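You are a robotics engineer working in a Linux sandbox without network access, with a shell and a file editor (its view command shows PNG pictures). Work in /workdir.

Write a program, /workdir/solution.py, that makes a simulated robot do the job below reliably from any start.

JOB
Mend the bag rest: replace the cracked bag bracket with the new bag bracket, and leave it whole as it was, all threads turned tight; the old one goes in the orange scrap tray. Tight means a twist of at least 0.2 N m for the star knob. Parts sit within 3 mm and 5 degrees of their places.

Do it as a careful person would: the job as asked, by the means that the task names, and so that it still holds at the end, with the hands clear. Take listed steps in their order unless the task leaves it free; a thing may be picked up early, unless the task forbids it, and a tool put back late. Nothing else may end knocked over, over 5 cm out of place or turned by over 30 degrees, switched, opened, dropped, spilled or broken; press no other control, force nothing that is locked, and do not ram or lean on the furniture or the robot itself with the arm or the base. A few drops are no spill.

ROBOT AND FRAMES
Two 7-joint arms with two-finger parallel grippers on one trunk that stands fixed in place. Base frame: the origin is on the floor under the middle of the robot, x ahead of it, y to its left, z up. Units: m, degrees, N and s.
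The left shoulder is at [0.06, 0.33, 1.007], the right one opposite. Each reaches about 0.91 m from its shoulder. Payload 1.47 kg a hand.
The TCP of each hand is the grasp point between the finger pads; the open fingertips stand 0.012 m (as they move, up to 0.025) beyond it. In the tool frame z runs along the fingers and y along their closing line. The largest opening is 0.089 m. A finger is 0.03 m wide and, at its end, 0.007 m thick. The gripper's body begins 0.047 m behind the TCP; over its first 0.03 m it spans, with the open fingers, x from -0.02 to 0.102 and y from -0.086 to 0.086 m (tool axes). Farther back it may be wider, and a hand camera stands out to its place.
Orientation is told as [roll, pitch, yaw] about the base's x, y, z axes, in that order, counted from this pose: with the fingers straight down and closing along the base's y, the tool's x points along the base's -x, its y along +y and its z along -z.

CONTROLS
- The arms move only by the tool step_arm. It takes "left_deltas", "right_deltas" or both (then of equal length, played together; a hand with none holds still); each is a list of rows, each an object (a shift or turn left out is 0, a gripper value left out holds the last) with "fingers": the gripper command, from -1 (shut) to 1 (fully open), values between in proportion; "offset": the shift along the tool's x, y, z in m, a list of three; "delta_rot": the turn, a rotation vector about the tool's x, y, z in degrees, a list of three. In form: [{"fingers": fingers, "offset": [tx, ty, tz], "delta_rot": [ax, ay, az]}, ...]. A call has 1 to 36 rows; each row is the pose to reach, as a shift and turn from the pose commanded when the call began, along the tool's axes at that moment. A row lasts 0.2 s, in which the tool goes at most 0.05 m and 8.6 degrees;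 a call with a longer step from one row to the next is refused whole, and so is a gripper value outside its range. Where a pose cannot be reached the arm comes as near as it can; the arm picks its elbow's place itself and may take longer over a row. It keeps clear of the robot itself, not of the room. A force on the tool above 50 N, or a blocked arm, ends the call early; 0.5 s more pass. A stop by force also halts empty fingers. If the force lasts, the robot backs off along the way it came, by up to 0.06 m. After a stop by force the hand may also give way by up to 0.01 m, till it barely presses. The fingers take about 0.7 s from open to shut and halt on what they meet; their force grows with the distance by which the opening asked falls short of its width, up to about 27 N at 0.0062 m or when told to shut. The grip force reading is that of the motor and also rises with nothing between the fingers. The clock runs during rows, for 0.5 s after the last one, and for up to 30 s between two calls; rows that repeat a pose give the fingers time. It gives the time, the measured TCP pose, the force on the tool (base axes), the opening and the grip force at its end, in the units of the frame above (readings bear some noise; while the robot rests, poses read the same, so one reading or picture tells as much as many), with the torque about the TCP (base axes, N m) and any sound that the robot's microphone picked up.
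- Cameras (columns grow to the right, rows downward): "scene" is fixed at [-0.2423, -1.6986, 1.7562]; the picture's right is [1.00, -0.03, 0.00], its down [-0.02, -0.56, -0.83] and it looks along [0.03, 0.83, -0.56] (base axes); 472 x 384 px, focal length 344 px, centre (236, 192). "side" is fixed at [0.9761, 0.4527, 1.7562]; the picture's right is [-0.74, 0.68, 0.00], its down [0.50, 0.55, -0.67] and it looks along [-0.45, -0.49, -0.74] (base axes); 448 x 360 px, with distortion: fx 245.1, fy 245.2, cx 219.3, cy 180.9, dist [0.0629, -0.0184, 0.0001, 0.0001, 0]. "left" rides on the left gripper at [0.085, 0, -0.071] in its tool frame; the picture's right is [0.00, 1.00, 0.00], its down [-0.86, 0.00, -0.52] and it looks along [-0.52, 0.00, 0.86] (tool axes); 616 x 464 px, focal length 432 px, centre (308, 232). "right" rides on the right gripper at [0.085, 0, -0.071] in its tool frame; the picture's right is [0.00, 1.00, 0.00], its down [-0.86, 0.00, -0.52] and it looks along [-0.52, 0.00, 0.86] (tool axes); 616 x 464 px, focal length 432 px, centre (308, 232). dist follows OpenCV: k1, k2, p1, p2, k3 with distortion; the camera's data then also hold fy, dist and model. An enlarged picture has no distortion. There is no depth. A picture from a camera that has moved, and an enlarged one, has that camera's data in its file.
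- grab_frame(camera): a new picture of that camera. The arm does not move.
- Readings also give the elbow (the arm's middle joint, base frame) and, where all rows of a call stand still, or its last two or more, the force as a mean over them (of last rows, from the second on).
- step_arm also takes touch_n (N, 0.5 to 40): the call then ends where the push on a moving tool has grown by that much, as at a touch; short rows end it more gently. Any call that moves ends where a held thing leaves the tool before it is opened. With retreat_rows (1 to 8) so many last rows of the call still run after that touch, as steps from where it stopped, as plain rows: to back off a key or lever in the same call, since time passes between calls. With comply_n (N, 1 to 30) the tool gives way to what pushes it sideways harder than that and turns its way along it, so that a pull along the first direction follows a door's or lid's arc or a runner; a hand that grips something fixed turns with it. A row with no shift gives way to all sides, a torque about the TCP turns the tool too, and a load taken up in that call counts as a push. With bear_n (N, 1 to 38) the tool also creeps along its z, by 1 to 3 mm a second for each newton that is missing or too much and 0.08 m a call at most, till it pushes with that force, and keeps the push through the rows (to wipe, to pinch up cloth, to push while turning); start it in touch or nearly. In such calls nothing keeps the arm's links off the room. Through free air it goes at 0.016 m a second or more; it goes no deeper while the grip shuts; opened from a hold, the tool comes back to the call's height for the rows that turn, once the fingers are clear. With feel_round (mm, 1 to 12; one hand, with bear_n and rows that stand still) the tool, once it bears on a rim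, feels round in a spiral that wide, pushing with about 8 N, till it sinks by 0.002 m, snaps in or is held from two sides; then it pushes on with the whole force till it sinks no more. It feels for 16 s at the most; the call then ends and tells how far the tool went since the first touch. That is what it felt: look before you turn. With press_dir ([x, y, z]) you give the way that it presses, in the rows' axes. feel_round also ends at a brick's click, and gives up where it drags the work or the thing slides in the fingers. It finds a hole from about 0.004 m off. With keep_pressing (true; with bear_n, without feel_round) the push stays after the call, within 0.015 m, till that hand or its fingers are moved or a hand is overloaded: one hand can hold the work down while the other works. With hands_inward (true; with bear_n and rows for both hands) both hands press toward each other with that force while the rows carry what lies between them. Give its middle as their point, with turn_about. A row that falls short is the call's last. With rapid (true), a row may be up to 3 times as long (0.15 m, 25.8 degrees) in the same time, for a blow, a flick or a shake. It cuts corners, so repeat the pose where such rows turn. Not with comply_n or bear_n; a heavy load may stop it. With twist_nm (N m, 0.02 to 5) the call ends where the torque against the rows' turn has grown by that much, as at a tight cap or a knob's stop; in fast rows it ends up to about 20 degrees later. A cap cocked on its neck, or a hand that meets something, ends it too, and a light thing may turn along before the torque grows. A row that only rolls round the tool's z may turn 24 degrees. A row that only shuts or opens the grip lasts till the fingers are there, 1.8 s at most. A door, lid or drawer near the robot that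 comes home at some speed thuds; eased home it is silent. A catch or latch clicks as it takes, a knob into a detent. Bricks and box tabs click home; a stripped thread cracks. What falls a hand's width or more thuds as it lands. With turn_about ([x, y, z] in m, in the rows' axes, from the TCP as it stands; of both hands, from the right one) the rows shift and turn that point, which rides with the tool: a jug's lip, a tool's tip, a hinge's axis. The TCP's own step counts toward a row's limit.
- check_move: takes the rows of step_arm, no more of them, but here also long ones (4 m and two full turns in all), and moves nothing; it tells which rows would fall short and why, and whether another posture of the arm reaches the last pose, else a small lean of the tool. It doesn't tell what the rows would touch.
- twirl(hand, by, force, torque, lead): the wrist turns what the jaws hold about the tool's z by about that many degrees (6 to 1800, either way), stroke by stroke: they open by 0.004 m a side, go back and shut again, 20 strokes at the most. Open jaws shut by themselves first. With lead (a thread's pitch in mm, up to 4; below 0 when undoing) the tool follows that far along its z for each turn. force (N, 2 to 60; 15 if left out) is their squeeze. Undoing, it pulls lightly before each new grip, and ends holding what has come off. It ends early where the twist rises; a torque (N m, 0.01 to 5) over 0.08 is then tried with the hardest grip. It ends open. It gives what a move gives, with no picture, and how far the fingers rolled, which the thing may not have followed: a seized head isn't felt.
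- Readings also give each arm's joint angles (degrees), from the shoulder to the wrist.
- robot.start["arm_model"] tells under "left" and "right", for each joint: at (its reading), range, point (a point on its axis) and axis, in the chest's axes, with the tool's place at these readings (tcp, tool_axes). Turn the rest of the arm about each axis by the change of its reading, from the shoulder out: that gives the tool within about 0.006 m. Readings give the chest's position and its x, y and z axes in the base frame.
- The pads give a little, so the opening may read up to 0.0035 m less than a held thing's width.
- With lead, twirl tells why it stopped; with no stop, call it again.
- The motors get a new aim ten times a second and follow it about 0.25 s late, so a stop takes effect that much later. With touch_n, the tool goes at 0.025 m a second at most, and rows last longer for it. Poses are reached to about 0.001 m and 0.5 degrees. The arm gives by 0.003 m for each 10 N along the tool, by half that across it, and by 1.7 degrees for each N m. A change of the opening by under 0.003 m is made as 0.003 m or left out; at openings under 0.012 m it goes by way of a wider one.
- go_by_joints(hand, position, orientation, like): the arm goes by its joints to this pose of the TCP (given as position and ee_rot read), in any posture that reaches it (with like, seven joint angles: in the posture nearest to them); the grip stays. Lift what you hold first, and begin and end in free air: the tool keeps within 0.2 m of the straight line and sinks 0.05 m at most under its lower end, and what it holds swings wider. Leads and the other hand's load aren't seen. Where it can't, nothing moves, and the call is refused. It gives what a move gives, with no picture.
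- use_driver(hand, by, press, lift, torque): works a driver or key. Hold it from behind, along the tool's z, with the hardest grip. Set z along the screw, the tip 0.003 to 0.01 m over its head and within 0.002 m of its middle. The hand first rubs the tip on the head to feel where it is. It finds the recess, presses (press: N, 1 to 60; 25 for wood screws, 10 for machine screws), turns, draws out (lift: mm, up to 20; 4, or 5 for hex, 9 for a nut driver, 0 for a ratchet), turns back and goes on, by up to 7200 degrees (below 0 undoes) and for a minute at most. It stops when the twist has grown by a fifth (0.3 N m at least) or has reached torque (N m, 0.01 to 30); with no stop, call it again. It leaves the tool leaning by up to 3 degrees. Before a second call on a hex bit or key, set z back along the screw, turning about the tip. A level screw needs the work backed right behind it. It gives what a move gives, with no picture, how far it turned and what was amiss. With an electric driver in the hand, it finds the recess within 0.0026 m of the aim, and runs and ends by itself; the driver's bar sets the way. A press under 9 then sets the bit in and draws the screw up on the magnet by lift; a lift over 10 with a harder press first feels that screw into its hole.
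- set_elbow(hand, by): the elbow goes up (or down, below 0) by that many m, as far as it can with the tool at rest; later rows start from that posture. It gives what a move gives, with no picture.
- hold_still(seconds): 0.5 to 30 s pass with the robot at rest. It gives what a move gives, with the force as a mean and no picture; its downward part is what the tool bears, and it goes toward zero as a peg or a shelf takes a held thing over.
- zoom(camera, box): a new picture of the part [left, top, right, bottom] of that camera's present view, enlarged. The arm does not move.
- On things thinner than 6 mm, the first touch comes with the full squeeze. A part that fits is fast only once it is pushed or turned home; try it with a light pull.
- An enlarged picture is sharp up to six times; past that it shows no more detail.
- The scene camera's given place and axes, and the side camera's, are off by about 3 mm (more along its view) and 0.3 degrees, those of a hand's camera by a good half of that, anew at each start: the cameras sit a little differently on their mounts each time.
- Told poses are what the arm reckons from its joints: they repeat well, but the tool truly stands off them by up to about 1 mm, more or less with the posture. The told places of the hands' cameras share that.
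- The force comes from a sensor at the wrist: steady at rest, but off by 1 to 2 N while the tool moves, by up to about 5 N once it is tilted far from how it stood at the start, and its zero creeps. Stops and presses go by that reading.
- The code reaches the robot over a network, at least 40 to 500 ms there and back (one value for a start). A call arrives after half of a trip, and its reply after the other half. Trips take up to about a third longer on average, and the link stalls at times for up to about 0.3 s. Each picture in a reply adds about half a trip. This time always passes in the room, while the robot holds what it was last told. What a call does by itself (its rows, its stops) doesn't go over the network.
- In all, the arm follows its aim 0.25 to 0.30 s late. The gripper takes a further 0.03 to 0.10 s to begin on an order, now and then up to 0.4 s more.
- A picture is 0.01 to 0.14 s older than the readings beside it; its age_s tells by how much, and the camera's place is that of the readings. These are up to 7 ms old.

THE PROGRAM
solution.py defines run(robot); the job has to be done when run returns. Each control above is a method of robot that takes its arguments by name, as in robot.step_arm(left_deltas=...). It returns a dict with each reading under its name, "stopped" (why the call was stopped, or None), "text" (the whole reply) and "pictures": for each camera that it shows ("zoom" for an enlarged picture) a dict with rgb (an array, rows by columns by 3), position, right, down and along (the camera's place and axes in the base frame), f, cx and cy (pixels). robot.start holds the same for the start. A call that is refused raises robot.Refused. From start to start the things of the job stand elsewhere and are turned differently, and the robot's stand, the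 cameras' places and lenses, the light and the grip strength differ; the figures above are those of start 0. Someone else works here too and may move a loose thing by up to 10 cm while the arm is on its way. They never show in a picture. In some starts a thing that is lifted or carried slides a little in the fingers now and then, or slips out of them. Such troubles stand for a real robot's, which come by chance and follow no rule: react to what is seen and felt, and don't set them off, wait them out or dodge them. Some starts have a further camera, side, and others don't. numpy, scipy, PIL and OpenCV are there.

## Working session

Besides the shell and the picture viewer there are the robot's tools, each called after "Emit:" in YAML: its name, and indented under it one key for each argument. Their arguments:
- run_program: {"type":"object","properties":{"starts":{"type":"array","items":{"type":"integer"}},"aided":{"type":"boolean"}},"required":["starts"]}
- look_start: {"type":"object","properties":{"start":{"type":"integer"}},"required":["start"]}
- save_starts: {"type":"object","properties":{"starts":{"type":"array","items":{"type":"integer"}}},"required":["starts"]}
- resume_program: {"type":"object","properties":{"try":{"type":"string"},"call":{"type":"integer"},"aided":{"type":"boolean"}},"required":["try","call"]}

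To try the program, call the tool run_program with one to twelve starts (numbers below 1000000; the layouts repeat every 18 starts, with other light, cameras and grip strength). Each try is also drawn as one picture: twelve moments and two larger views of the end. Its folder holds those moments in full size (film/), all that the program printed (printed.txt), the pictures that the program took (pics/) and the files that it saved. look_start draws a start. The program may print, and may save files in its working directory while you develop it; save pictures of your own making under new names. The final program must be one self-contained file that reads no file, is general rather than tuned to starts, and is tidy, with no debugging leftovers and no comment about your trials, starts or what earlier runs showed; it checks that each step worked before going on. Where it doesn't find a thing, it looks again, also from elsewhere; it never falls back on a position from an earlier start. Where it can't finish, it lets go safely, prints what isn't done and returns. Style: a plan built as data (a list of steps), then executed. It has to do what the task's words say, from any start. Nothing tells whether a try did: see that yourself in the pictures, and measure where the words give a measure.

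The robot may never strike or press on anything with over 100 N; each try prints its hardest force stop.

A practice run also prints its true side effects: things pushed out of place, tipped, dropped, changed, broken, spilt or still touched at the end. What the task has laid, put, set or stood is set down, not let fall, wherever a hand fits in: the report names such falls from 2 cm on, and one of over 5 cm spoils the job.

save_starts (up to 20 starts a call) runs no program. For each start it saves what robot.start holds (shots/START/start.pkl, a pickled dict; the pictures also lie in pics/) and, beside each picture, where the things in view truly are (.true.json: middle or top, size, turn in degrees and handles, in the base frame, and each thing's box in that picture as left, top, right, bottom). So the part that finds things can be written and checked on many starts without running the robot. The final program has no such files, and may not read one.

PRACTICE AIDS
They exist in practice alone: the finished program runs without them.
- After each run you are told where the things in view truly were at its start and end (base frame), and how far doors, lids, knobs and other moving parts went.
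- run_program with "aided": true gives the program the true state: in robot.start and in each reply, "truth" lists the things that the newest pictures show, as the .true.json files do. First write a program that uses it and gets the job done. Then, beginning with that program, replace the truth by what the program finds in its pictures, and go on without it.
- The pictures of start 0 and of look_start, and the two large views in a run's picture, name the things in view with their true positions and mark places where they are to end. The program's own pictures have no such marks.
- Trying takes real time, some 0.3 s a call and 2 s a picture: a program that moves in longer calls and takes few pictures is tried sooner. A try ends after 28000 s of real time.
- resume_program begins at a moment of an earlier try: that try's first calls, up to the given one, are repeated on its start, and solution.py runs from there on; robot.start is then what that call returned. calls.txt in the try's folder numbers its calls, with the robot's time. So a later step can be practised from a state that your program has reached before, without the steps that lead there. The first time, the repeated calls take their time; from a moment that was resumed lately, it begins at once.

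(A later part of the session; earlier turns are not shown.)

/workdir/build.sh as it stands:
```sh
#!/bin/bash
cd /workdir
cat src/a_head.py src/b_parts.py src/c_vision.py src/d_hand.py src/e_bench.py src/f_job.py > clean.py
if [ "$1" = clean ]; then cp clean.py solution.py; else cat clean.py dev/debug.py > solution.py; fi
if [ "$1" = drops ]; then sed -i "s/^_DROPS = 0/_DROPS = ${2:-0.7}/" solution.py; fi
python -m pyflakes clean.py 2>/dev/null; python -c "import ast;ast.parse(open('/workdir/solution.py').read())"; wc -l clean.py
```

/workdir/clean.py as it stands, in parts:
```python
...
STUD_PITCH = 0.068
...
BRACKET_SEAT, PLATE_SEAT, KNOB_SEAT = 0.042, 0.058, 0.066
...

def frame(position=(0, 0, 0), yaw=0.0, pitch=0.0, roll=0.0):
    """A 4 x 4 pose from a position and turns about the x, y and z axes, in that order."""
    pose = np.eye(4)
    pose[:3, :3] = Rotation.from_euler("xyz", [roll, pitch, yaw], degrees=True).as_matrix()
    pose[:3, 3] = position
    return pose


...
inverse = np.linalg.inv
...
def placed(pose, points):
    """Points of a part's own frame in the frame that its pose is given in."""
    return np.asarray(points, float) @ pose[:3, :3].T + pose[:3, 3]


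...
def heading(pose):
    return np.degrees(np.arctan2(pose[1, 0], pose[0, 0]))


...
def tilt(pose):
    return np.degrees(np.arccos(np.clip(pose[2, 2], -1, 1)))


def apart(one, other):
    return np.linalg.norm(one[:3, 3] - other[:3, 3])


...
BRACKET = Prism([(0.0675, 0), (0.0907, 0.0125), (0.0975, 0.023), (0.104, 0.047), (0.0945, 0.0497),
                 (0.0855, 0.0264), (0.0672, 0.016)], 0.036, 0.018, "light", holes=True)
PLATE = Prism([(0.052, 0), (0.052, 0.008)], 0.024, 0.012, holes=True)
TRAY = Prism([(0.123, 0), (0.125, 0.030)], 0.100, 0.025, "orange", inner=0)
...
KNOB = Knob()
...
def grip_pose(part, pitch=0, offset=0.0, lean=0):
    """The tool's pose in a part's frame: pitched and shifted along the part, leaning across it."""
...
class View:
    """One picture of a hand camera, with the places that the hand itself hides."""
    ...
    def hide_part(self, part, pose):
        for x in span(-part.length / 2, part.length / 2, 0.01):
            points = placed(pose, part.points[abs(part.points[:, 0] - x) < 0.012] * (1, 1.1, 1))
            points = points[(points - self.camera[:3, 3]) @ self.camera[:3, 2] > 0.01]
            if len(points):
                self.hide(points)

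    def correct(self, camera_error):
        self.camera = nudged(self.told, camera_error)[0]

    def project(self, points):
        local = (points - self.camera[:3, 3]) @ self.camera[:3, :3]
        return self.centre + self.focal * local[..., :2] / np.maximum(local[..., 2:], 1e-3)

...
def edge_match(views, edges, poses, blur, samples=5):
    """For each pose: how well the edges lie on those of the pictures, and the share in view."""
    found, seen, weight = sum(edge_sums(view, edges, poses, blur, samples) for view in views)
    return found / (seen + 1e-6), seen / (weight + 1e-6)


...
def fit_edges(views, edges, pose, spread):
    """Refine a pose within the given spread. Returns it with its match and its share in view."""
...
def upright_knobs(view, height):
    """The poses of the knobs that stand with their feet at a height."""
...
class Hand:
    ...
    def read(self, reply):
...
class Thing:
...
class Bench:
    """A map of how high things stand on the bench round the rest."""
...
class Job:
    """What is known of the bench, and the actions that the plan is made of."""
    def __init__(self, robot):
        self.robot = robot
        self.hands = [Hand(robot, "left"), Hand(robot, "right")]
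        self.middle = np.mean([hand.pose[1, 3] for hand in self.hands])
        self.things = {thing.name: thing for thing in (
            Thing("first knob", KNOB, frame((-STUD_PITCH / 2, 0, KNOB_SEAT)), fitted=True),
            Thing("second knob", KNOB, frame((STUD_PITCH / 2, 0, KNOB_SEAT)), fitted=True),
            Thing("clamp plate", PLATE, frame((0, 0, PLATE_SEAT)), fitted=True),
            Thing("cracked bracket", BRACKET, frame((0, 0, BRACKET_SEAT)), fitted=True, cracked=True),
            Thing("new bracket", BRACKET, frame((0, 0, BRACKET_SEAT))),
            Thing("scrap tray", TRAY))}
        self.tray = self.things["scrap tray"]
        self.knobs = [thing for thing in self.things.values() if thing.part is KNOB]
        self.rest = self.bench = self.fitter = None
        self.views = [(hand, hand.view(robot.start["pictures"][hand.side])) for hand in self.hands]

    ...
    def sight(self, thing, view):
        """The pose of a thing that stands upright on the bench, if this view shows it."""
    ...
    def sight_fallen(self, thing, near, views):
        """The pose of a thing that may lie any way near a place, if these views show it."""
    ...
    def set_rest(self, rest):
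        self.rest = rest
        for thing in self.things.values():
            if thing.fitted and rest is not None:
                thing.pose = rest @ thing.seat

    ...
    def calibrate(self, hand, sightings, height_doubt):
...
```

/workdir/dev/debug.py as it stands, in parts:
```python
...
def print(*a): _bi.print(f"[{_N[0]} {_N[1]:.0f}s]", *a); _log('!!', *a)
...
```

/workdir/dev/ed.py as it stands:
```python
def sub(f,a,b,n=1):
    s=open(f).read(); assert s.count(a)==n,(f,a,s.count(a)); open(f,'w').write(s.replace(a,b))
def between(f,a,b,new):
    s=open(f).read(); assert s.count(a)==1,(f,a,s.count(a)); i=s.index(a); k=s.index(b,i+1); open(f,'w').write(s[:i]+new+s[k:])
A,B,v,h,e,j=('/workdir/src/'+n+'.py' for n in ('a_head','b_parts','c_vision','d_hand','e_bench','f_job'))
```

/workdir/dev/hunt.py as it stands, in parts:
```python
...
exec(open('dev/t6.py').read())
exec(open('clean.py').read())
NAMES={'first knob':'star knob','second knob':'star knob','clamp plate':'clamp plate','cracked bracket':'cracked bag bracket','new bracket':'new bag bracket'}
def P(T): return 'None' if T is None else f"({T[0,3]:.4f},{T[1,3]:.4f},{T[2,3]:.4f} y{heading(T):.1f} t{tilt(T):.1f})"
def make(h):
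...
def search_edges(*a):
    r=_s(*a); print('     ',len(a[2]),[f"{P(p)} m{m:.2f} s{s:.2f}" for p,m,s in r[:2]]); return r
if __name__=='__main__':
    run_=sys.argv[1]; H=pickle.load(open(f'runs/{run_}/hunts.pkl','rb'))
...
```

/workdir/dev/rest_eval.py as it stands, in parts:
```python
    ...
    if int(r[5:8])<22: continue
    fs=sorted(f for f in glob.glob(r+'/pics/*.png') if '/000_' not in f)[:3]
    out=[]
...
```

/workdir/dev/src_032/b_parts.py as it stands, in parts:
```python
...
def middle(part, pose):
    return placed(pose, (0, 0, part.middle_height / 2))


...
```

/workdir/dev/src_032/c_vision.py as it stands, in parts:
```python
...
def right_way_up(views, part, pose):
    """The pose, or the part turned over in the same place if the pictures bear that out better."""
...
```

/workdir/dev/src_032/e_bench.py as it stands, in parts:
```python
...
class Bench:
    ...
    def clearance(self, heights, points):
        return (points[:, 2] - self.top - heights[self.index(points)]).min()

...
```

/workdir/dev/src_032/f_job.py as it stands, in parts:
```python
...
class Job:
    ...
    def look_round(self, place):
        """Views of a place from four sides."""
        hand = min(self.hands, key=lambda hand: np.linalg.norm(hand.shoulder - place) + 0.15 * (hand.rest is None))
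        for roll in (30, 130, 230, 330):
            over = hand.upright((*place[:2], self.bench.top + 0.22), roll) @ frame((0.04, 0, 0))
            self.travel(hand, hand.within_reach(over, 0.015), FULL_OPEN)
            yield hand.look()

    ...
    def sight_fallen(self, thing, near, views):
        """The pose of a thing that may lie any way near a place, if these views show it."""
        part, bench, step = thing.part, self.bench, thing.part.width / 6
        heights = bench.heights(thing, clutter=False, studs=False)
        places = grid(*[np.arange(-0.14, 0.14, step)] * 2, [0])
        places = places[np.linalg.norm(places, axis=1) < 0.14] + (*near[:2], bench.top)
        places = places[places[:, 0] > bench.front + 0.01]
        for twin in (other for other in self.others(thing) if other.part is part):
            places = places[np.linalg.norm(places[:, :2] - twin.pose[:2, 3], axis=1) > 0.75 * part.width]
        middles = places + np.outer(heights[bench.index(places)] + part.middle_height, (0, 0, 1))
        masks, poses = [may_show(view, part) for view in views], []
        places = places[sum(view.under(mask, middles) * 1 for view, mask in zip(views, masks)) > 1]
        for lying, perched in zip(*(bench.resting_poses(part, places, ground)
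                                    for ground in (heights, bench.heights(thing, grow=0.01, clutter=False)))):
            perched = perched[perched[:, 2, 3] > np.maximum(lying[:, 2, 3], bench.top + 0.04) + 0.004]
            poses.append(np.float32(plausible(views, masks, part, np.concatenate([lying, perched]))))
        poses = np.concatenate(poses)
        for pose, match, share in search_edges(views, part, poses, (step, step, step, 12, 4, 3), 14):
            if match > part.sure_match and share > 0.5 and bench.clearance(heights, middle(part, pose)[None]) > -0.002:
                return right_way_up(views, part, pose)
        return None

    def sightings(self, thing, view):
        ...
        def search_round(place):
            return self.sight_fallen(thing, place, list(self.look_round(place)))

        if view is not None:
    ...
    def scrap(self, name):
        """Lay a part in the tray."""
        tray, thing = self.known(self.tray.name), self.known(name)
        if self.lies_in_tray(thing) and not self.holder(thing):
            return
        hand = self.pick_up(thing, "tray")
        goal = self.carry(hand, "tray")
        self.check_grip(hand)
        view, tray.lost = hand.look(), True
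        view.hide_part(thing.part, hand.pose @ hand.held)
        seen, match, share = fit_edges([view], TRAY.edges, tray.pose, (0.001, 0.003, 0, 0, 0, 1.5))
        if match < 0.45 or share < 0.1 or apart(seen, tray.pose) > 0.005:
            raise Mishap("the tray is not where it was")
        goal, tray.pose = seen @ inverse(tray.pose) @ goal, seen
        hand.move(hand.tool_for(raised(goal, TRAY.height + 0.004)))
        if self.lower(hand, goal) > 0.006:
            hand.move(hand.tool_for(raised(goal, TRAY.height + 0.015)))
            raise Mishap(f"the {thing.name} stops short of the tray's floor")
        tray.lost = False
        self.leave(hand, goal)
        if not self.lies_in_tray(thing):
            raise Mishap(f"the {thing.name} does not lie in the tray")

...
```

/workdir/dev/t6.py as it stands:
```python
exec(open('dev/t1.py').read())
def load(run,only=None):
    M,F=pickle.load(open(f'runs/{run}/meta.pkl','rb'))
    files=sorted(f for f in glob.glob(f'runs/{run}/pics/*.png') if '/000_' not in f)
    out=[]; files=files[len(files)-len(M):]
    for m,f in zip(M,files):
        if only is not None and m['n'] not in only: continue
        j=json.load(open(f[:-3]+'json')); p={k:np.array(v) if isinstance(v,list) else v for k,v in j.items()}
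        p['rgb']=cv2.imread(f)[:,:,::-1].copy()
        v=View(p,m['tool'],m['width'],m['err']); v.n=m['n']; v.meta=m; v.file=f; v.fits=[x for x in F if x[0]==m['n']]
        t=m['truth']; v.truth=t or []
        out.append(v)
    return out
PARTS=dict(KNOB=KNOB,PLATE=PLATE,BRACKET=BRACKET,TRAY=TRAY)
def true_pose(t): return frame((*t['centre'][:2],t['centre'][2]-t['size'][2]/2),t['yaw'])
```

View /workdir/dev/m.png

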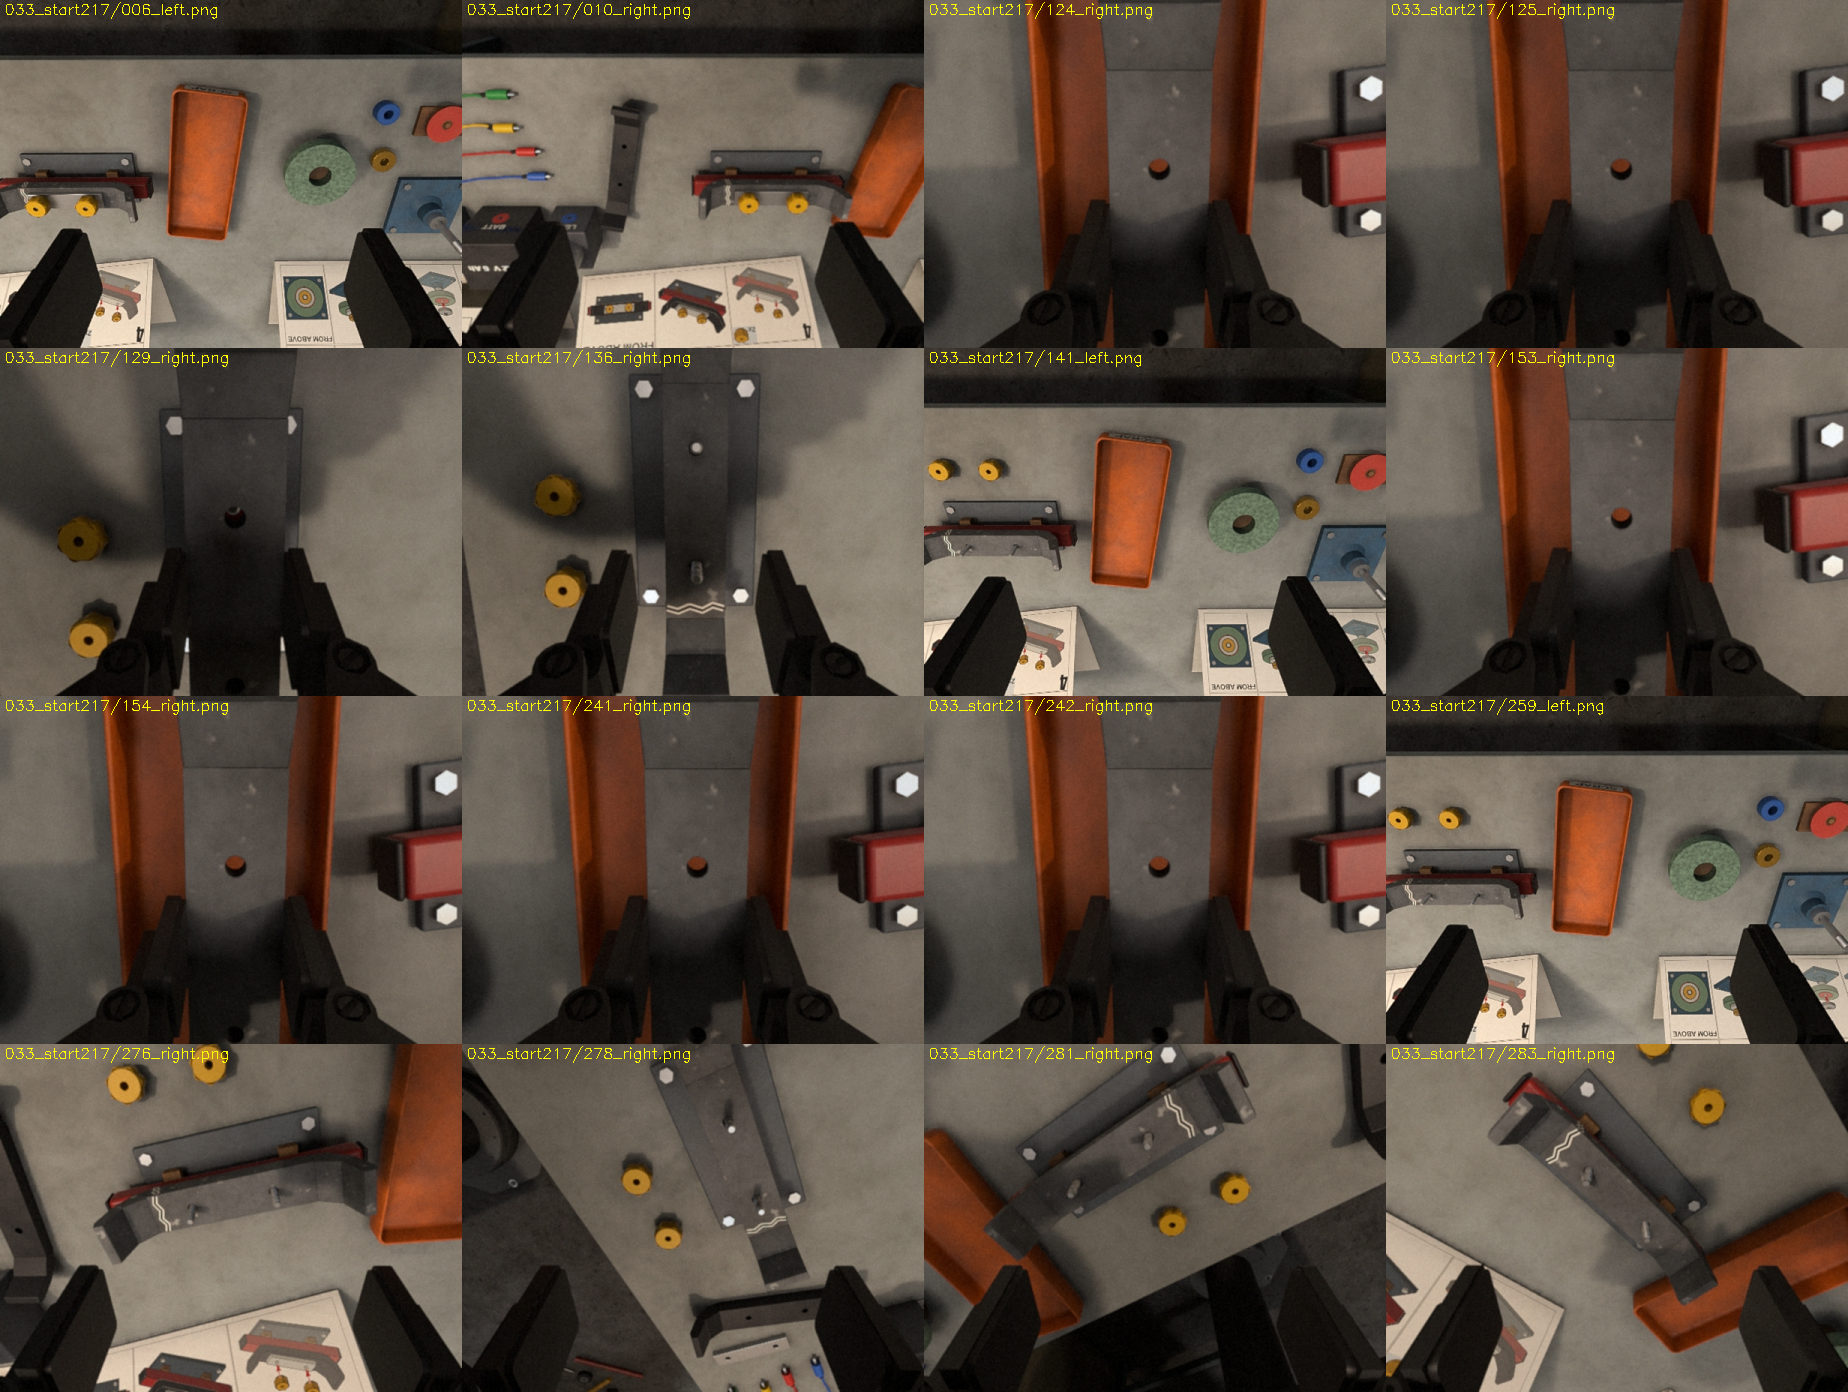

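```bash
cd /workdir && cat dev/hunt.py; cat > dev/r217.py <<'EOF'
import sys,time,json,glob,os
exec(open('clean.py').read())
from PIL import Image
M=np.eye(4); M[:3]=np.column_stack([(0,1,0),(-0.8572,0,-0.515),(-0.515,0,0.8572),(0.085,0,-0.071)])
def pic(f,width=0.089,err=np.zeros(6)):
    d=json.load(open(f[:-3]+'json')); d['rgb']=np.array(Image.open(f).convert('RGB'))
    cam=np.eye(4); cam[:3]=np.column_stack([d[k] for k in ("right","down","along","position")])
    v=View(d,cam@inverse(M),width,err); v.tool=cam@inverse(M); return v
def P(T): return 'None' if T is None else f"({T[0,3]:.4f},{T[1,3]:.4f},{T[2,3]:.4f} y{heading(T):.1f} t{tilt(T):.1f})"
class H:
    side='right'; camera_error=np.zeros(6); rest=None
def setup(run,side_files):
    job=Job.__new__(Job)
    job.things = {thing.name: thing for thing in (
            Thing("first knob", KNOB, frame((-STUD_PITCH / 2, 0, KNOB_SEAT)), fitted=True),
            Thing("second knob", KNOB, frame((STUD_PITCH / 2, 0, KNOB_SEAT)), fitted=True),
            Thing("clamp plate", PLATE, frame((0, 0, PLATE_SEAT)), fitted=True),
            Thing("cracked bracket", BRACKET, frame((0, 0, BRACKET_SEAT)), fitted=True, cracked=True),
            Thing("new bracket", BRACKET, frame((0, 0, BRACKET_SEAT))),
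            Thing("scrap tray", TRAY))}
    job.tray=job.things['scrap tray']; job.knobs=[t for t in job.things.values() if t.part is KNOB]
    fs=sorted(f for f in glob.glob(run+'/pics/*.png') if '/000_' not in f)
    look=[pic(f) for f in fs[:2]]
    job.set_rest(next(r for r in map(sight_rest,look) if r is not None))
    job.rest[2,3]=0.74; job.set_rest(job.rest)
    s=[]
    for f in fs[2:6]:
        view=pic(f)
        for pose, knob in itertools.product(upright_knobs(view, job.rest[2, 3] + KNOB_SEAT), job.knobs):
            if apart(pose, job.rest @ knob.seat) < 0.015: s.append((view, knob, view.project(placed(pose, (0, 0, KNOB.height)))))
    h=H(); job.calibrate(h,s,0.0003); job.set_rest(h.rest)
    for t in (job.things['new bracket'],job.tray):
        t.pose=next(p for p in (job.sight(t,v) for v in look) if p is not None)
    job.bench=Bench(job.rest,list(job.things.values()),look)
    return job,h,look
if __name__=='__main__':
    run='runs/033_start217'
    job,h,look=setup(run,None)
    print('rest',P(job.rest),'err',np.round(h.camera_error*([1e3]*3+[1]*3),2))
    print('tray by left',P(job.tray.pose))
    look[1].correct(h.camera_error)
    r=fit_edges([look[1]],TRAY.edges,job.tray.pose,(0.004,0.004,0,0,0,2)); print('tray by right',P(r[0]),r[1:])
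    for n in (125,154,242):
        v=pic(f'{run}/pics/{n}_right.png',0.034,h.camera_error)
        pose=v.tool@inverse(grip_pose(BRACKET)); r=fit_edges([v],BRACKET.edges,pose,(0.009,0.0006,0.006,0,6,0.4)); print(' held',P(r[0]),r[1:])
        v.hide_part(BRACKET,r[0])
        r=fit_edges([v],TRAY.edges,job.tray.pose,(0.001,0.003,0,0,0,1.5)); print(n,P(r[0]),r[1:],apart(r[0],job.tray.pose))
    views=[pic(f'{run}/pics/{n}_right.png',0.089,h.camera_error) for n in (276,278,281,283)]
    old=job.things['cracked bracket']
    print('at seat',edge_match(views,BRACKET.edges,old.pose[None],0.0004))
    r=fit_edges(views,BRACKET.edges,old.pose,(0.002,0.002,0.002,2,2,2)); print(P(r[0]),r[1:])
    for v in views: print(fit_edges([v],BRACKET.edges,old.pose,(0.002,0.002,0.0,0,0,2))[1:])
    for t in (job.knobs+[job.things['clamp plate']]): t.pose=frame((0.5,-0.7,0.74))
    _s=search_edges
    def search_edges(*a):
        r=_s(*a); print(len(a[2]),[f"{P(p)} m{m:.2f} s{s:.2f}" for p,m,s in r[:4]]); return r
    print(P(job.sight_fallen(old,old.pose[:3,3],views)))
EOF
python dev/r217.py
```

```text
"""offline replay of the multi-view searches: python dev/hunt.py RUN [index...]"""
import sys,time
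exec(open('dev/t6.py').read())
exec(open('clean.py').read())
NAMES={'first knob':'star knob','second knob':'star knob','clamp plate':'clamp plate','cracked bracket':'cracked bag bracket','new bracket':'new bag bracket'}
def P(T): return 'None' if T is None else f"({T[0,3]:.4f},{T[1,3]:.4f},{T[2,3]:.4f} y{heading(T):.1f} t{tilt(T):.1f})"
def make(h):
    job=Job.__new__(Job); job.rest=h['rest']
    parts={'first knob':KNOB,'second knob':KNOB,'clamp plate':PLATE,'cracked bracket':BRACKET,'new bracket':BRACKET,'scrap tray':TRAY}
    job.things={n:Thing(n,parts[n],pose=p) for n,p in h['poses'].items()}
    job.tray=job.things['scrap tray']
    b=job.bench=Bench.__new__(Bench); b.rest=job.rest; b.things=list(job.things.values()); b.top=job.rest[2,3]; b.corner=h['corner']; b.ground=h['ground']; b.front=h['front']
    b.cells=b.corner+b.CELL*np.moveaxis(np.indices((150,260))+0.5,0,-1)
    studs=[ring(0.003,STUD_TOP,4)+(x,0,0) for x in (-STUD_PITCH/2,STUD_PITCH/2)]
    b.fixed=[placed(job.rest,p) for p in (REST_FOOT.points,REST_BAR.points,*studs)]
    return job
_s=search_edges
def search_edges(*a):
    r=_s(*a); print('     ',len(a[2]),[f"{P(p)} m{m:.2f} s{s:.2f}" for p,m,s in r[:2]]); return r
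if __name__=='__main__':
    run_=sys.argv[1]; H=pickle.load(open(f'runs/{run_}/hunts.pkl','rb'))
    for k in map(int,sys.argv[2:]) if sys.argv[2:] else range(len(H)):
        h=H[k]; V={v.n:v for v in load(run_,h['ns'])}; job=make(h); th=job.things[h['name']]; th.lost=True; t=time.process_time()
        r=job.sight_fallen(th,h.get('near',th.pose[:3,3]),[V[n] for n in h['ns']])
        tr=[(np.round(x['centre'],3).tolist(),round(x['yaw']),x['tilt']) for x in h['truth'] or [] if x['name']==NAMES[h['name']]]
        print(k,h['ns'][-1],h['name'],P(r),'was',P(h['found']),'truth',tr,f"{time.process_time()-t:.0f}s", 'way', np.round(job.bench.way_out(th),3) if r is not None and setattr(th,'pose',r) is None else '')
rest (0.7300,-0.1237,0.7400 y89.8 t0.0) err [-1.09  2.33 -1.57 -0.07 -0.03 -0.  ]
tray by left (0.7137,0.0607,0.7400 y172.3 t0.0)
tray by right (0.7107,0.0694,0.7400 y171.1 t0.0) (np.float64(0.588478120512317), np.float64(0.5160477430367392))
 held (0.7122,0.0614,0.7853 y172.8 t0.9) (np.float64(0.5442918938187286), np.float64(0.4238321084548778))
125 (0.7151,0.0671,0.7400 y172.4 t0.0) (np.float64(0.7810594245447336), np.float64(0.23250000942367527)) 0.006504642553228274
 held (0.7115,0.0616,0.7863 y172.3 t0.6) (np.float64(0.5500123180873274), np.float64(0.4186783465806455))
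154 (0.7132,0.0670,0.7400 y172.3 t0.0) (np.float64(0.7779590781493146), np.float64(0.2512499909563449)) 0.006302074110424349
 held (0.7117,0.0611,0.7856 y172.5 t0.4) (np.float64(0.5617016948318395), np.float64(0.4185184825111595))
242 (0.7134,0.0673,0.7400 y172.4 t0.0) (np.float64(0.7876747207535167), np.float64(0.2527905623593892)) 0.006563224050842302
at seat (array([0.35905256]), array([0.96558594]))
(0.7295,-0.1235,0.7822 y90.3 t0.3) (np.float64(0.40711863631091505), np.float64(0.9658700194737172))
(np.float64(0.39233093864334223), np.float64(0.9999999837398377))
(np.float64(0.4081347871613491), np.float64(0.8492592548350427))
(np.float64(0.44785872560805173), np.float64(0.9999999837398377))
(np.float64(0.419486372414824), np.float64(0.9999999837398377))
345998 ['(0.7294,-0.1235,0.7822 y90.3 t0.4) m0.41 s0.97', '(0.7295,-0.1232,0.7822 y90.3 t0.3) m0.41 s0.97', '(0.7126,-0.1220,0.7937 y89.8 t74.3) m0.25 s0.94', '(0.6916,-0.1273,0.8083 y90.1 t74.3) m0.25 s0.97']
None
```

```bash
cd /workdir && python - <<'EOF'
import glob,re,pickle,numpy as np
NAMES={'first knob':'star knob','second knob':'star knob','clamp plate':'clamp plate','cracked bracket':'cracked bag bracket','new bracket':'new bag bracket'}
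rows=[]
for r in sorted(glob.glob('runs/*/hunts.pkl')):
    run=r.split('/')[1]
    if int(run[:3])<25: continue
    H=pickle.load(open(r,'rb'))
    L=[l for l in open(r.replace('hunts.pkl','debug.txt')) if '   search 4 ' in l]
    if len(L)!=len(H): print('mismatch',run,len(L),len(H)); continue
    for k,(h,l) in enumerate(zip(H,L)):
        fits=re.findall(r'\(([-\d.]+),([-\d.]+),([-\d.]+) y([-\d.]+) t([-\d.]+)\) m([\d.]+) s([\d.]+)',l)
        tr=[np.array(x['centre']) for x in h['truth'] or [] if x['name']==NAMES[h['name']]]
        f=np.array(fits,float).reshape(-1,7)
        d=[min([np.linalg.norm(t[:2]-x[:2]) for t in tr],default=9) for x in f]
        rows.append((h['name'].split()[-1],run,k,[(x[5],round(dd*1e3)) for x,dd in zip(f,d)]))
for part in ('bracket','plate','knob'):
    R=[r for r in rows if r[0]==part and r[3]]
    print(part,len(R))
    print('  near truth:',sorted(r[3][0][0] for r in R if r[3][0][1]<30).__repr__().replace('np.float64',''))
    print('  far:',[(r[1],r[2],float(r[3][0][0]),r[3][0][1]) for r in R if r[3][0][1]>=30])
    print('  other far fits:',sorted(float(x[0]) for r in R for x in r[3][1:] if x[1]>=30)[-15:])
EOF
```

```text
bracket 104
  near truth: [(0.3), (0.31), (0.31), (0.31), (0.44), (0.44), (0.45), (0.46), (0.48), (0.48), (0.48), (0.49), (0.49), (0.57), (0.58), (0.59), (0.61), (0.61), (0.61), (0.61), (0.61), (0.62), (0.62), (0.62), (0.62), (0.62), (0.62), (0.62), (0.62), (0.62), (0.62), (0.62), (0.62), (0.62), (0.62), (0.62), (0.62), (0.62), (0.62), (0.62), (0.62), (0.62), (0.62), (0.62), (0.62), (0.62), (0.62), (0.62), (0.62), (0.62), (0.62), (0.62), (0.62), (0.62), (0.62), (0.62), (0.62), (0.62), (0.62), (0.62), (0.62), (0.62), (0.62), (0.62), (0.62), (0.62), (0.62), (0.62), (0.62), (0.62), (0.62), (0.62), (0.62), (0.62), (0.62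), (0.62), (0.65), (0.67), (0.67), (0.69), (0.71), (0.71), (0.72), (0.75), (0.75)]
  far: [('025_start60', 1, 0.38, 113), ('025_start60', 2, 0.36, 42), ('025_start60', 3, 0.39, 113), ('025_start60', 4, 0.37, 102), ('025_start62', 2, 0.3, 415), ('025_start62', 3, 0.36, 393), ('025_start62', 4, 0.34, 374), ('025_start62', 5, 0.34, 418), ('025_start68', 4, 0.37, 39), ('025_start68', 5, 0.39, 40), ('025_start68', 6, 0.4, 40), ('025_start68', 7, 0.4, 40), ('027_start77', 4, 0.72, 114), ('027_start77', 28, 0.72, 114), ('027_start84', 0, 0.31, 862), ('027_start84', 1, 0.31, 862), ('027_start84', 2, 0.32, 863), ('027_start84', 3, 0.31, 863), ('027_start84', 4, 0.32, 862)]
  other far fits: [0.36, 0.36, 0.36, 0.36, 0.36, 0.38, 0.38, 0.38, 0.39, 0.39, 0.39, 0.39, 0.39, 0.39, 0.39]
plate 18
  near truth: [(0.54), (0.56), (0.59), (0.62), (0.63), (0.65), (0.66), (0.66), (0.66), (0.68), (0.69), (0.7), (0.7), (0.7), (0.7), (0.7), (0.72), (0.73)]
  far: []
  other far fits: [0.34, 0.4, 0.4, 0.41, 0.41]
knob 44
  near truth: [(0.66), (0.67), (0.68), (0.68), (0.7), (0.7), (0.71), (0.71), (0.73), (0.75), (0.77), (0.77), (0.77), (0.78), (0.78), (0.78), (0.79), (0.79), (0.79), (0.8), (0.81)]
  far: [('031_start134', 2, 0.49, 399), ('031_start134', 3, 0.52, 420), ('031_start139', 1, 0.58, 419), ('031_start139', 2, 0.53, 417), ('031_start139', 3, 0.62, 331), ('031_start139', 4, 0.52, 9000), ('031_start139', 5, 0.4, 342), ('031_start139', 8, 0.64, 412), ('031_start139', 9, 0.58, 405), ('031_start139', 10, 0.53, 416), ('031_start139', 11, 0.62, 331), ('031_start139', 12, 0.53, 9000), ('031_start139', 13, 0.39, 341), ('031_start139', 15, 0.64, 9000), ('031_start139', 16, 0.53, 9000), ('031_start139', 17, 0.61, 336), ('031_start139', 18, 0.53, 9000), ('031_start139', 19, 0.38, 342), ('031_start139',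 21, 0.62, 9000), ('031_start139', 22, 0.53, 9000), ('031_start139', 23, 0.57, 342), ('031_start139', 24, 0.52, 9000), ('031_start139', 25, 0.45, 322)]
  other far fits: [0.53, 0.54, 0.54, 0.54, 0.54, 0.55, 0.56, 0.57, 0.57, 0.58, 0.59, 0.6, 0.61, 0.61, 0.63]
```

```bash
cd /workdir && for p in TRAY BRACKET PLATE HOLE KNOB; do echo "== $p lowest matches:"; grep -h "fit $p" runs/02[5-9]*/debug.txt runs/03*/debug.txt | sed -E 's/.* m([0-9.]+) s([0-9.]+).*/\1/' | sort -n | uniq -c | head -45 | awk '{printf "%s:%s ",$2,$1}'; echo; done; echo; grep -h "fit TRAY" runs/02[5-9]*/debug.txt runs/03*/debug.txt | awk '{split($0,a," s0."); if (a[2]+0<45) print}' | sed -E 's/.* (m[0-9.]+ s[0-9.]+ d \[[^]]*\]).*/\1/' | awk '{gsub(/[\[\]]/," "); printf "%s %.1f | ", $1, sqrt($4*$4+$5*$5)}'
```

```text
== TRAY lowest matches:
0.00:8 0.02:4 0.03:1 0.04:3 0.05:2 0.10:3 0.11:1 0.13:1 0.14:1 0.15:1 0.19:1 0.22:2 0.25:1 0.29:1 0.30:1 0.34:1 0.38:1 0.39:2 0.40:1 0.42:2 0.43:2 0.44:3 0.45:3 0.47:2 0.48:4 0.49:1 0.50:3 0.51:1 0.53:1 0.54:2 0.55:2 0.58:1 0.59:1 0.60:1 0.62:1 0.63:2 0.64:5 0.65:6 0.66:6 0.67:9 0.68:6 0.69:5 0.70:3 0.71:8 0.72:6 
== BRACKET lowest matches:
0.00:64 0.07:2 0.12:1 0.13:12 0.14:11 0.15:3 0.16:2 0.17:3 0.18:1 0.19:1 0.20:4 0.21:2 0.26:5 0.27:2 0.28:6 0.29:2 0.30:2 0.31:2 0.33:2 0.34:2 0.35:2 0.36:3 0.37:4 0.39:3 0.40:1 0.41:7 0.42:10 0.43:65 0.44:8 0.45:5 0.46:42 0.47:25 0.48:6 0.49:8 0.50:8 0.51:15 0.52:10 0.53:6 0.54:7 0.55:16 0.56:8 0.57:15 0.58:16 0.59:6 0.60:4 
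== PLATE lowest matches:
0.13:1 0.18:1 0.19:1 0.28:1 0.32:1 0.36:1 0.40:1 0.50:1 0.53:1 0.55:1 0.56:1 0.58:1 0.59:1 0.60:3 0.61:2 0.62:7 0.63:10 0.64:14 0.65:14 0.66:24 0.67:23 0.68:25 0.69:19 0.70:24 0.71:17 0.72:26 0.73:19 0.74:10 0.75:17 0.76:9 0.77:13 0.78:9 0.79:4 0.80:2 0.81:1 
== HOLE lowest matches:
0.55:1 0.57:1 0.62:1 0.63:2 0.65:2 0.66:1 0.67:3 0.69:4 0.70:2 0.71:7 0.72:4 0.73:7 0.74:6 0.75:6 0.76:8 0.77:14 0.78:9 0.79:13 0.80:22 0.81:36 0.82:62 0.83:92 0.84:149 0.85:192 0.86:154 0.87:55 0.88:14 
== KNOB lowest matches:
0.39:1 0.58:1 0.68:1 0.70:1 0.71:4 0.72:6 0.73:19 0.74:32 0.75:21 0.76:4 0.77:2 0.78:1 

m0.67 3.5 | m0.50 3.2 | m0.77 0.0 | m0.64 0.1 | m0.02 1.5 | m0.76 0.9 | m0.82 1.5 | m0.83 0.5 | m0.83 0.3 | m0.83 0.2 | m0.70 4.0 | m0.55 3.8 | m0.05 1.8 | m0.68 1.5 | m0.54 4.7 | m0.05 0.4 | m0.68 5.3 | m0.72 2.5 | m0.55 3.6 | m0.81 2.6 | m0.66 1.8 | m0.45 8.5 | m0.02 3.2 | m0.71 0.4 | m0.83 0.5 | m0.70 4.2 | m0.53 5.0 | m0.82 0.5 | m0.64 0.2 | m0.82 1.9 | m0.63 1.8 | m0.48 5.7 | m0.84 0.7 | m0.67 3.0 | m0.60 4.8 | m0.83 0.9 | m0.64 5.6 | m0.80 1.8 | m0.68 4.5 | m0.81 1.3 | m0.66 4.2 | m0.81 0.3 | m0.67 1.9 | m0.48 3.1 | m0.80 0.5 | m0.62 0.1 | m0.81 1.9 | m0.66 4.6 | m0.59 9.9 | m0.02 1.8 | m0.25 2.3 | m0.83 1.7 | m0.74 5.3 | m0.10 0.7 | m0.82 14.8 | m0.81 1.7 | m0.68 3.0 | m0.11 0.6 | m0.73 22.0 | m0.00 1.1 | m0.75 21.0 | m0.00 6.8 | m0.00 0.0 | m0.64 2.1 | m0.67 3.6 | m0.65 0.2 | m0.04 1.0 | m0.22 3.0 | m0.30 7.7 | m0.69 27.1 | m0.00 0.0 | m0.10 3.5 | m0.00 0.0 | m0.83 1.6 | m0.70 1.7 | m0.47 5.3 | m0.15 5.6 | m0.22 8.7 | m0.66 27.0 | m0.43 22.7 | m0.00 6.3 | m0.00 3.6 | m0.00 3.7 | m0.49 26.1 | m0.71 0.7 | m0.83 9.9 | m0.02 2.7 | m0.72 27.6 | m0.83 0.6 | m0.75 5.2 | m0.81 3.2 | m0.03 2.4 | m0.75 26.3 | m0.82 0.2 | m0.72 2.2 | m0.13 4.7 | m0.72 24.1 | m0.78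 2.5 | m0.71 1.3 | m0.64 4.7 | m0.47 3.9 | m0.77 0.9 | m0.67 0.3 | m0.65 4.9 | m0.04 2.1 | m0.67 27.6 | m0.83 0.2 | m0.74 1.4 | m0.69 5.9 | m0.14 5.8 | m0.74 28.7 | m0.74 0.7 | m0.71 1.8 | m0.83 0.1 | m0.67 2.5 | m0.81 4.8 | m0.83 0.7 | m0.73 5.1 | m0.83 0.8 | m0.73 2.8 | m0.83 8.0 | m0.83 3.2 | m0.65 0.0 | m0.65 2.9 | m0.83 3.0 | m0.71 1.2 | m0.73 9.3 | m0.80 1.4 | m0.74 0.9 | m0.81 0.8 | m0.69 2.6 | m0.83 8.1 | m0.81 0.8 | m0.72 1.8 | m0.67 4.4 | m0.84 0.8 | m0.74 0.3 | m0.65 3.3 | m0.79 2.0 | m0.75 3.7 | m0.66 3.8 | m0.83 0.1 | m0.73 1.3 | m0.68 4.4 | m0.78 1.8 | m0.74 2.0 | m0.83 5.9 | m0.83 1.5 | m0.76 0.8 | m0.65 0.9 | m0.77 7.1 | m0.83 2.1 | m0.66 3.5 | m0.71 10.5 | m0.80 0.5 | m0.67 1.4 | m0.83 4.4 | m0.78 1.0 | m0.71 1.6 | m0.19 2.0 | m0.71 14.2 | m0.74 1.8 | m0.83 3.2 | 
```

```bash
cd /workdir && python - <<'EOF'
exec(open('dev/ed.py').read())
sub(j, '''        for pose, match, share in search_edges(views, part, poses, (step, step, step, 12, 4, 3), 14):
            if match > part.sure_match and share > 0.5 and bench.clearance(heights, middle(part, pose)[None]) > -0.002:
                return right_way_up(views, part, pose)
        return None
''', '''        fits = search_edges(views, part, poses, (step, step, step, 12, 4, 3), 14)
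        fits = [(pose, match) for pose, match, share in fits
                if share > 0.5 and bench.clearance(heights, middle(part, pose)[None]) > -0.002]
        for pose, match in fits:
            rival = max((score for other, score in fits if apart(other, pose) > 0.01), default=1)
            if match > part.sure_match or match > max(0.8 * part.sure_match, rival + 0.08):
                return right_way_up(views, part, pose)
        return None

    def tell_knobs_apart(self, knob, view):
        """Where a view shows both knobs close together on the bench, note which is the other one."""
        twin, = (other for other in self.knobs if other is not knob)
        poses = upright_knobs(view, self.bench.top)
        if len(poses) == 2 and apart(*poses) < 0.05 and not twin.fitted:
            twin.pose = min(poses, key=lambda pose: apart(pose, twin.pose) - apart(pose, knob.pose))
''')
sub(j, '''            return self.sight_fallen(thing, place, list(self.look_round(place)))
''', '''            views = list(self.look_round(place))
            for near_view in views if thing.part is KNOB else ():
                self.tell_knobs_apart(thing, near_view)
            return self.sight_fallen(thing, place, views)
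''')
sub(j, '''(0.001, 0.003, 0, 0, 0, 1.5))
        if match < 0.45 or share < 0.1 or apart(seen, tray.pose) > 0.005:''', '''(0.001, 0.005, 0, 0, 0, 1.5))
        if match < 0.45 or share < 0.1 or apart(seen, tray.pose) > 0.012:''')
EOF
./build.sh; sed -i 's/(0.001,0.003,0,0,0,1.5)/(0.001,0.005,0,0,0,1.5)/' dev/r217.py; python dev/r217.py
cat > dev/r208.py <<'EOF'
exec(open('dev/r217.py').read().split("if __name__")[0])
run='runs/032_start208'
job,h,look=setup(run,None)
for n in (276,278,280,282,284,295,297,299,301,304,306,308,310,312,314,324,327,329,331,335,337,339,341,343,345):
    v=pic(f'{run}/pics/{n}_right.png',0.089,h.camera_error)
    print(n,[P(p) for p in upright_knobs(v,0.74)])
EOF
python dev/r208.py
```

```text
1572 clean.py
rest (0.7300,-0.1237,0.7400 y89.8 t0.0) err [-1.09  2.33 -1.57 -0.07 -0.03 -0.  ]
tray by left (0.7137,0.0607,0.7400 y172.3 t0.0)
tray by right (0.7107,0.0694,0.7400 y171.1 t0.0) (np.float64(0.588478120512317), np.float64(0.5160477430367392))
 held (0.7122,0.0614,0.7853 y172.8 t0.9) (np.float64(0.5442918938187286), np.float64(0.4238321084548778))
125 (0.7128,0.0673,0.7400 y172.4 t0.0) (np.float64(0.7710077540056129), np.float64(0.2512499909563449)) 0.006692190691500487
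 held (0.7115,0.0616,0.7863 y172.3 t0.6) (np.float64(0.5500123180873274), np.float64(0.4186783465806455))
154 (0.7132,0.0670,0.7400 y172.3 t0.0) (np.float64(0.7779967387910105), np.float64(0.2512499909563449)) 0.006302139854507033
 held (0.7117,0.0611,0.7856 y172.5 t0.4) (np.float64(0.5617016948318395), np.float64(0.4185184825111595))
242 (0.7134,0.0673,0.7400 y172.4 t0.0) (np.float64(0.7880506008126682), np.float64(0.25287138625517885)) 0.0065729905617381585
at seat (array([0.35905256]), array([0.96558594]))
(0.7295,-0.1235,0.7822 y90.3 t0.3) (np.float64(0.40711863631091505), np.float64(0.9658700194737172))
(np.float64(0.39233093864334223), np.float64(0.9999999837398377))
(np.float64(0.4081347871613491), np.float64(0.8492592548350427))
(np.float64(0.44785872560805173), np.float64(0.9999999837398377))
(np.float64(0.419486372414824), np.float64(0.9999999837398377))
345998 ['(0.7294,-0.1235,0.7822 y90.3 t0.4) m0.41 s0.97', '(0.7295,-0.1232,0.7822 y90.3 t0.3) m0.41 s0.97', '(0.7126,-0.1220,0.7937 y89.8 t74.3) m0.25 s0.94', '(0.6916,-0.1273,0.8083 y90.1 t74.3) m0.25 s0.97']
(0.7295,-0.1235,0.7822 y90.3 t0.4)
276 []
278 []
280 []
282 []
284 ['(0.5743,-0.0829,0.7400 y0.0 t0.0)', '(0.5765,-0.0503,0.7400 y0.0 t0.0)']
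295 []
297 []
299 []
301 []
304 []
306 []
308 []
310 []
312 []
314 ['(0.5767,-0.0503,0.7400 y0.0 t0.0)', '(0.5748,-0.0829,0.7400 y0.0 t0.0)']
324 []
327 []
329 []
331 []
335 []
337 []
339 []
341 []
343 []
345 []
```

```bash
cd /workdir && (for a in "025_start60 1 2 3 4" "025_start62 2 3 4 5" "025_start68 4 5"; do echo "== $a"; python dev/hunt.py $a; done > dev/h1.txt 2>&1 &  for a in "027_start84 0 1 2" "031_start134 2 3" "031_start139 1 2 3 4 5 25"; do echo "== $a"; python dev/hunt.py $a; done > dev/h2.txt 2>&1; wait); cat dev/h1.txt dev/h2.txt | cut -c1-210
```

```text
== 025_start60 1 2 3 4
      188933 ['(0.7361,0.1825,0.7565 y-179.8 t12.2) m0.59 s1.00', '(0.7326,0.1822,0.7729 y0.1 t169.2) m0.42 s0.98']
1 145 cracked bracket (0.7361,0.1825,0.7565 y-179.7 t12.3) was None truth [([0.728, 0.183, 0.783], 0, 12)] 6s way [0. 0. 0.]
      189022 ['(0.7363,0.1825,0.7565 y-179.7 t12.3) m0.59 s0.99', '(0.7327,0.1822,0.7727 y0.1 t168.3) m0.41 s0.98']
2 189 cracked bracket (0.7363,0.1825,0.7566 y-179.7 t12.4) was None truth [([0.728, 0.183, 0.783], 0, 12)] 6s way [0. 0. 0.]
      188942 ['(0.7362,0.1825,0.7567 y0.3 t12.4) m0.59 s1.00', '(0.7327,0.1822,0.7728 y-0.0 t168.8) m0.42 s0.98']
3 232 cracked bracket (0.7362,0.1825,0.7568 y0.3 t12.5) was None truth [([0.728, 0.183, 0.783], 0, 12)] 6s way [0. 0. 0.]
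      188841 ['(0.7362,0.1826,0.7565 y-179.8 t12.3) m0.59 s1.00', '(0.7327,0.1823,0.7725 y-0.0 t168.7) m0.42 s0.98']
4 276 cracked bracket (0.7363,0.1826,0.7565 y-179.7 t12.4) was None truth [([0.728, 0.183, 0.783], 0, 12)] 7s way [0. 0. 0.]
== 025_start62 2 3 4 5
      274935 ['(0.6777,-0.3096,0.7753 y166.8 t105.2) m0.28 s0.89', '(0.6786,-0.3125,0.7846 y165.8 t105.0) m0.27 s0.86']
2 143 cracked bracket None was None truth [([0.394, 0.159, 0.018], 112, 90)] 8s way 
      274993 ['(0.6783,-0.3099,0.7757 y167.3 t105.4) m0.27 s0.89', '(0.6785,-0.3125,0.7848 y166.1 t104.9) m0.26 s0.86']
3 188 cracked bracket None was None truth [([0.394, 0.159, 0.018], 112, 90)] 7s way 
      274852 ['(0.6791,-0.3129,0.7849 y165.8 t105.2) m0.29 s0.86', '(0.6789,-0.3118,0.7811 y167.2 t105.3) m0.29 s0.88']
4 232 cracked bracket None was None truth [([0.394, 0.159, 0.018], 112, 90)] 6s way 
      274813 ['(0.6774,-0.3088,0.7729 y168.8 t105.4) m0.28 s0.91', '(0.6817,-0.3099,0.7730 y168.7 t105.3) m0.28 s0.90']
5 276 cracked bracket None was None truth [([0.394, 0.159, 0.018], 112, 90)] 7s way 
== 025_start68 4 5
      151695 ['(0.7225,0.0462,0.7455 y169.5 t0.9) m0.59 s0.92', '(0.7225,0.0461,0.7455 y169.5 t0.9) m0.59 s0.92']
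4 193 cracked bracket (0.7225,0.0462,0.7454 y169.5 t0.9) was None truth [([0.724, 0.047, 0.769], 170, 0)] 6s way [-0.023 -0.039  0.   ]
      146634 ['(0.7219,0.0429,0.7455 y169.1 t0.9) m0.59 s0.95', '(0.7220,0.0429,0.7455 y-10.9 t0.9) m0.59 s0.95']
5 215 cracked bracket (0.7220,0.0429,0.7455 y169.1 t0.9) was None truth [([0.723, 0.043, 0.769], 169, 0)] 5s way [-0.023 -0.039  0.   ]
== 027_start84 0 1 2
      156351 ['(0.6344,0.2307,0.7570 y173.9 t54.8) m0.31 s0.77', '(0.6329,0.2296,0.7552 y172.4 t53.5) m0.31 s0.77']
0 157 cracked bracket None was None truth [([-0.205, 0.426, 0.018], -41, 90)] 5s way 
      156458 ['(0.6343,0.2296,0.7550 y173.2 t54.4) m0.31 s0.77', '(0.6261,0.2305,0.7550 y172.0 t54.2) m0.31 s0.79']
1 200 cracked bracket None was None truth [([-0.205, 0.426, 0.018], -41, 90)] 6s way 
      156410 ['(0.6277,0.2311,0.7562 y172.3 t54.2) m0.31 s0.79', '(0.6340,0.2299,0.7558 y172.6 t53.8) m0.31 s0.77']
2 243 cracked bracket None was None truth [([-0.205, 0.426, 0.018], -41, 90)] 6s way 
== 031_start134 2 3
      1 ['(0.9229,0.2251,0.7592 y150.1 t67.6) m0.49 s0.56']
2 82 first knob None was None truth [([0.68, -0.091, 0.815], -90, 0), ([0.864, -0.219, 0.749], -26, 0)] 1s way 
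      1622 ['(0.6340,0.3260,0.7534 y140.9 t89.1) m0.52 s1.00', '(0.6339,0.3522,0.7533 y40.6 t89.1) m0.52 s1.00']
3 92 first knob None was None truth [([0.68, -0.091, 0.815], -90, 0), ([0.864, -0.219, 0.749], -26, 0)] 2s way 
== 031_start139 1 2 3 4 5 25
      11 ['(0.9276,0.2966,0.7615 y-3.8 t78.2) m0.58 s0.50', '(0.9340,0.2738,0.7554 y171.3 t80.5) m0.54 s0.50']
1 83 first knob None was None truth [([0.68, -0.041, 0.815], -90, 0)] 1s way 
      1567 ['(0.6352,0.3731,0.7515 y146.2 t89.2) m0.53 s1.00', '(0.6543,0.4015,0.7529 y153.4 t98.2) m0.51 s1.00']
2 92 first knob None was None truth [([0.68, -0.041, 0.815], -90, 0)] 2s way 
      32 ['(0.9925,-0.1506,0.7314 y95.1 t39.6) m0.62 s0.27', '(0.9949,-0.1565,0.7568 y121.5 t40.3) m0.60 s0.28']
3 106 first knob None was None truth [([0.68, -0.041, 0.815], -90, 0)] 1s way 
      490 ['(0.6052,-0.4623,0.7534 y99.4 t105.1) m0.52 s1.00', '(0.6089,-0.4625,0.7492 y60.4 t67.8) m0.51 s1.00']
4 116 first knob None was None truth [] 2s way 
      48 ['(1.0040,-0.1519,0.7507 y71.0 t122.7) m0.40 s0.55', '(0.9934,-0.1387,0.7452 y27.0 t63.3) m0.41 s0.49']
5 139 first knob None was None truth [([0.68, -0.041, 0.815], -90, 0)] 1s way 
      34 ['(0.9852,-0.1425,0.7434 y71.3 t39.0) m0.45 s0.43', '(1.0029,-0.1523,0.7497 y64.7 t120.2) m0.39 s0.56']
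25 448 first knob None was None truth [([0.68, -0.041, 0.815], -90, 0)] 2s way 
```

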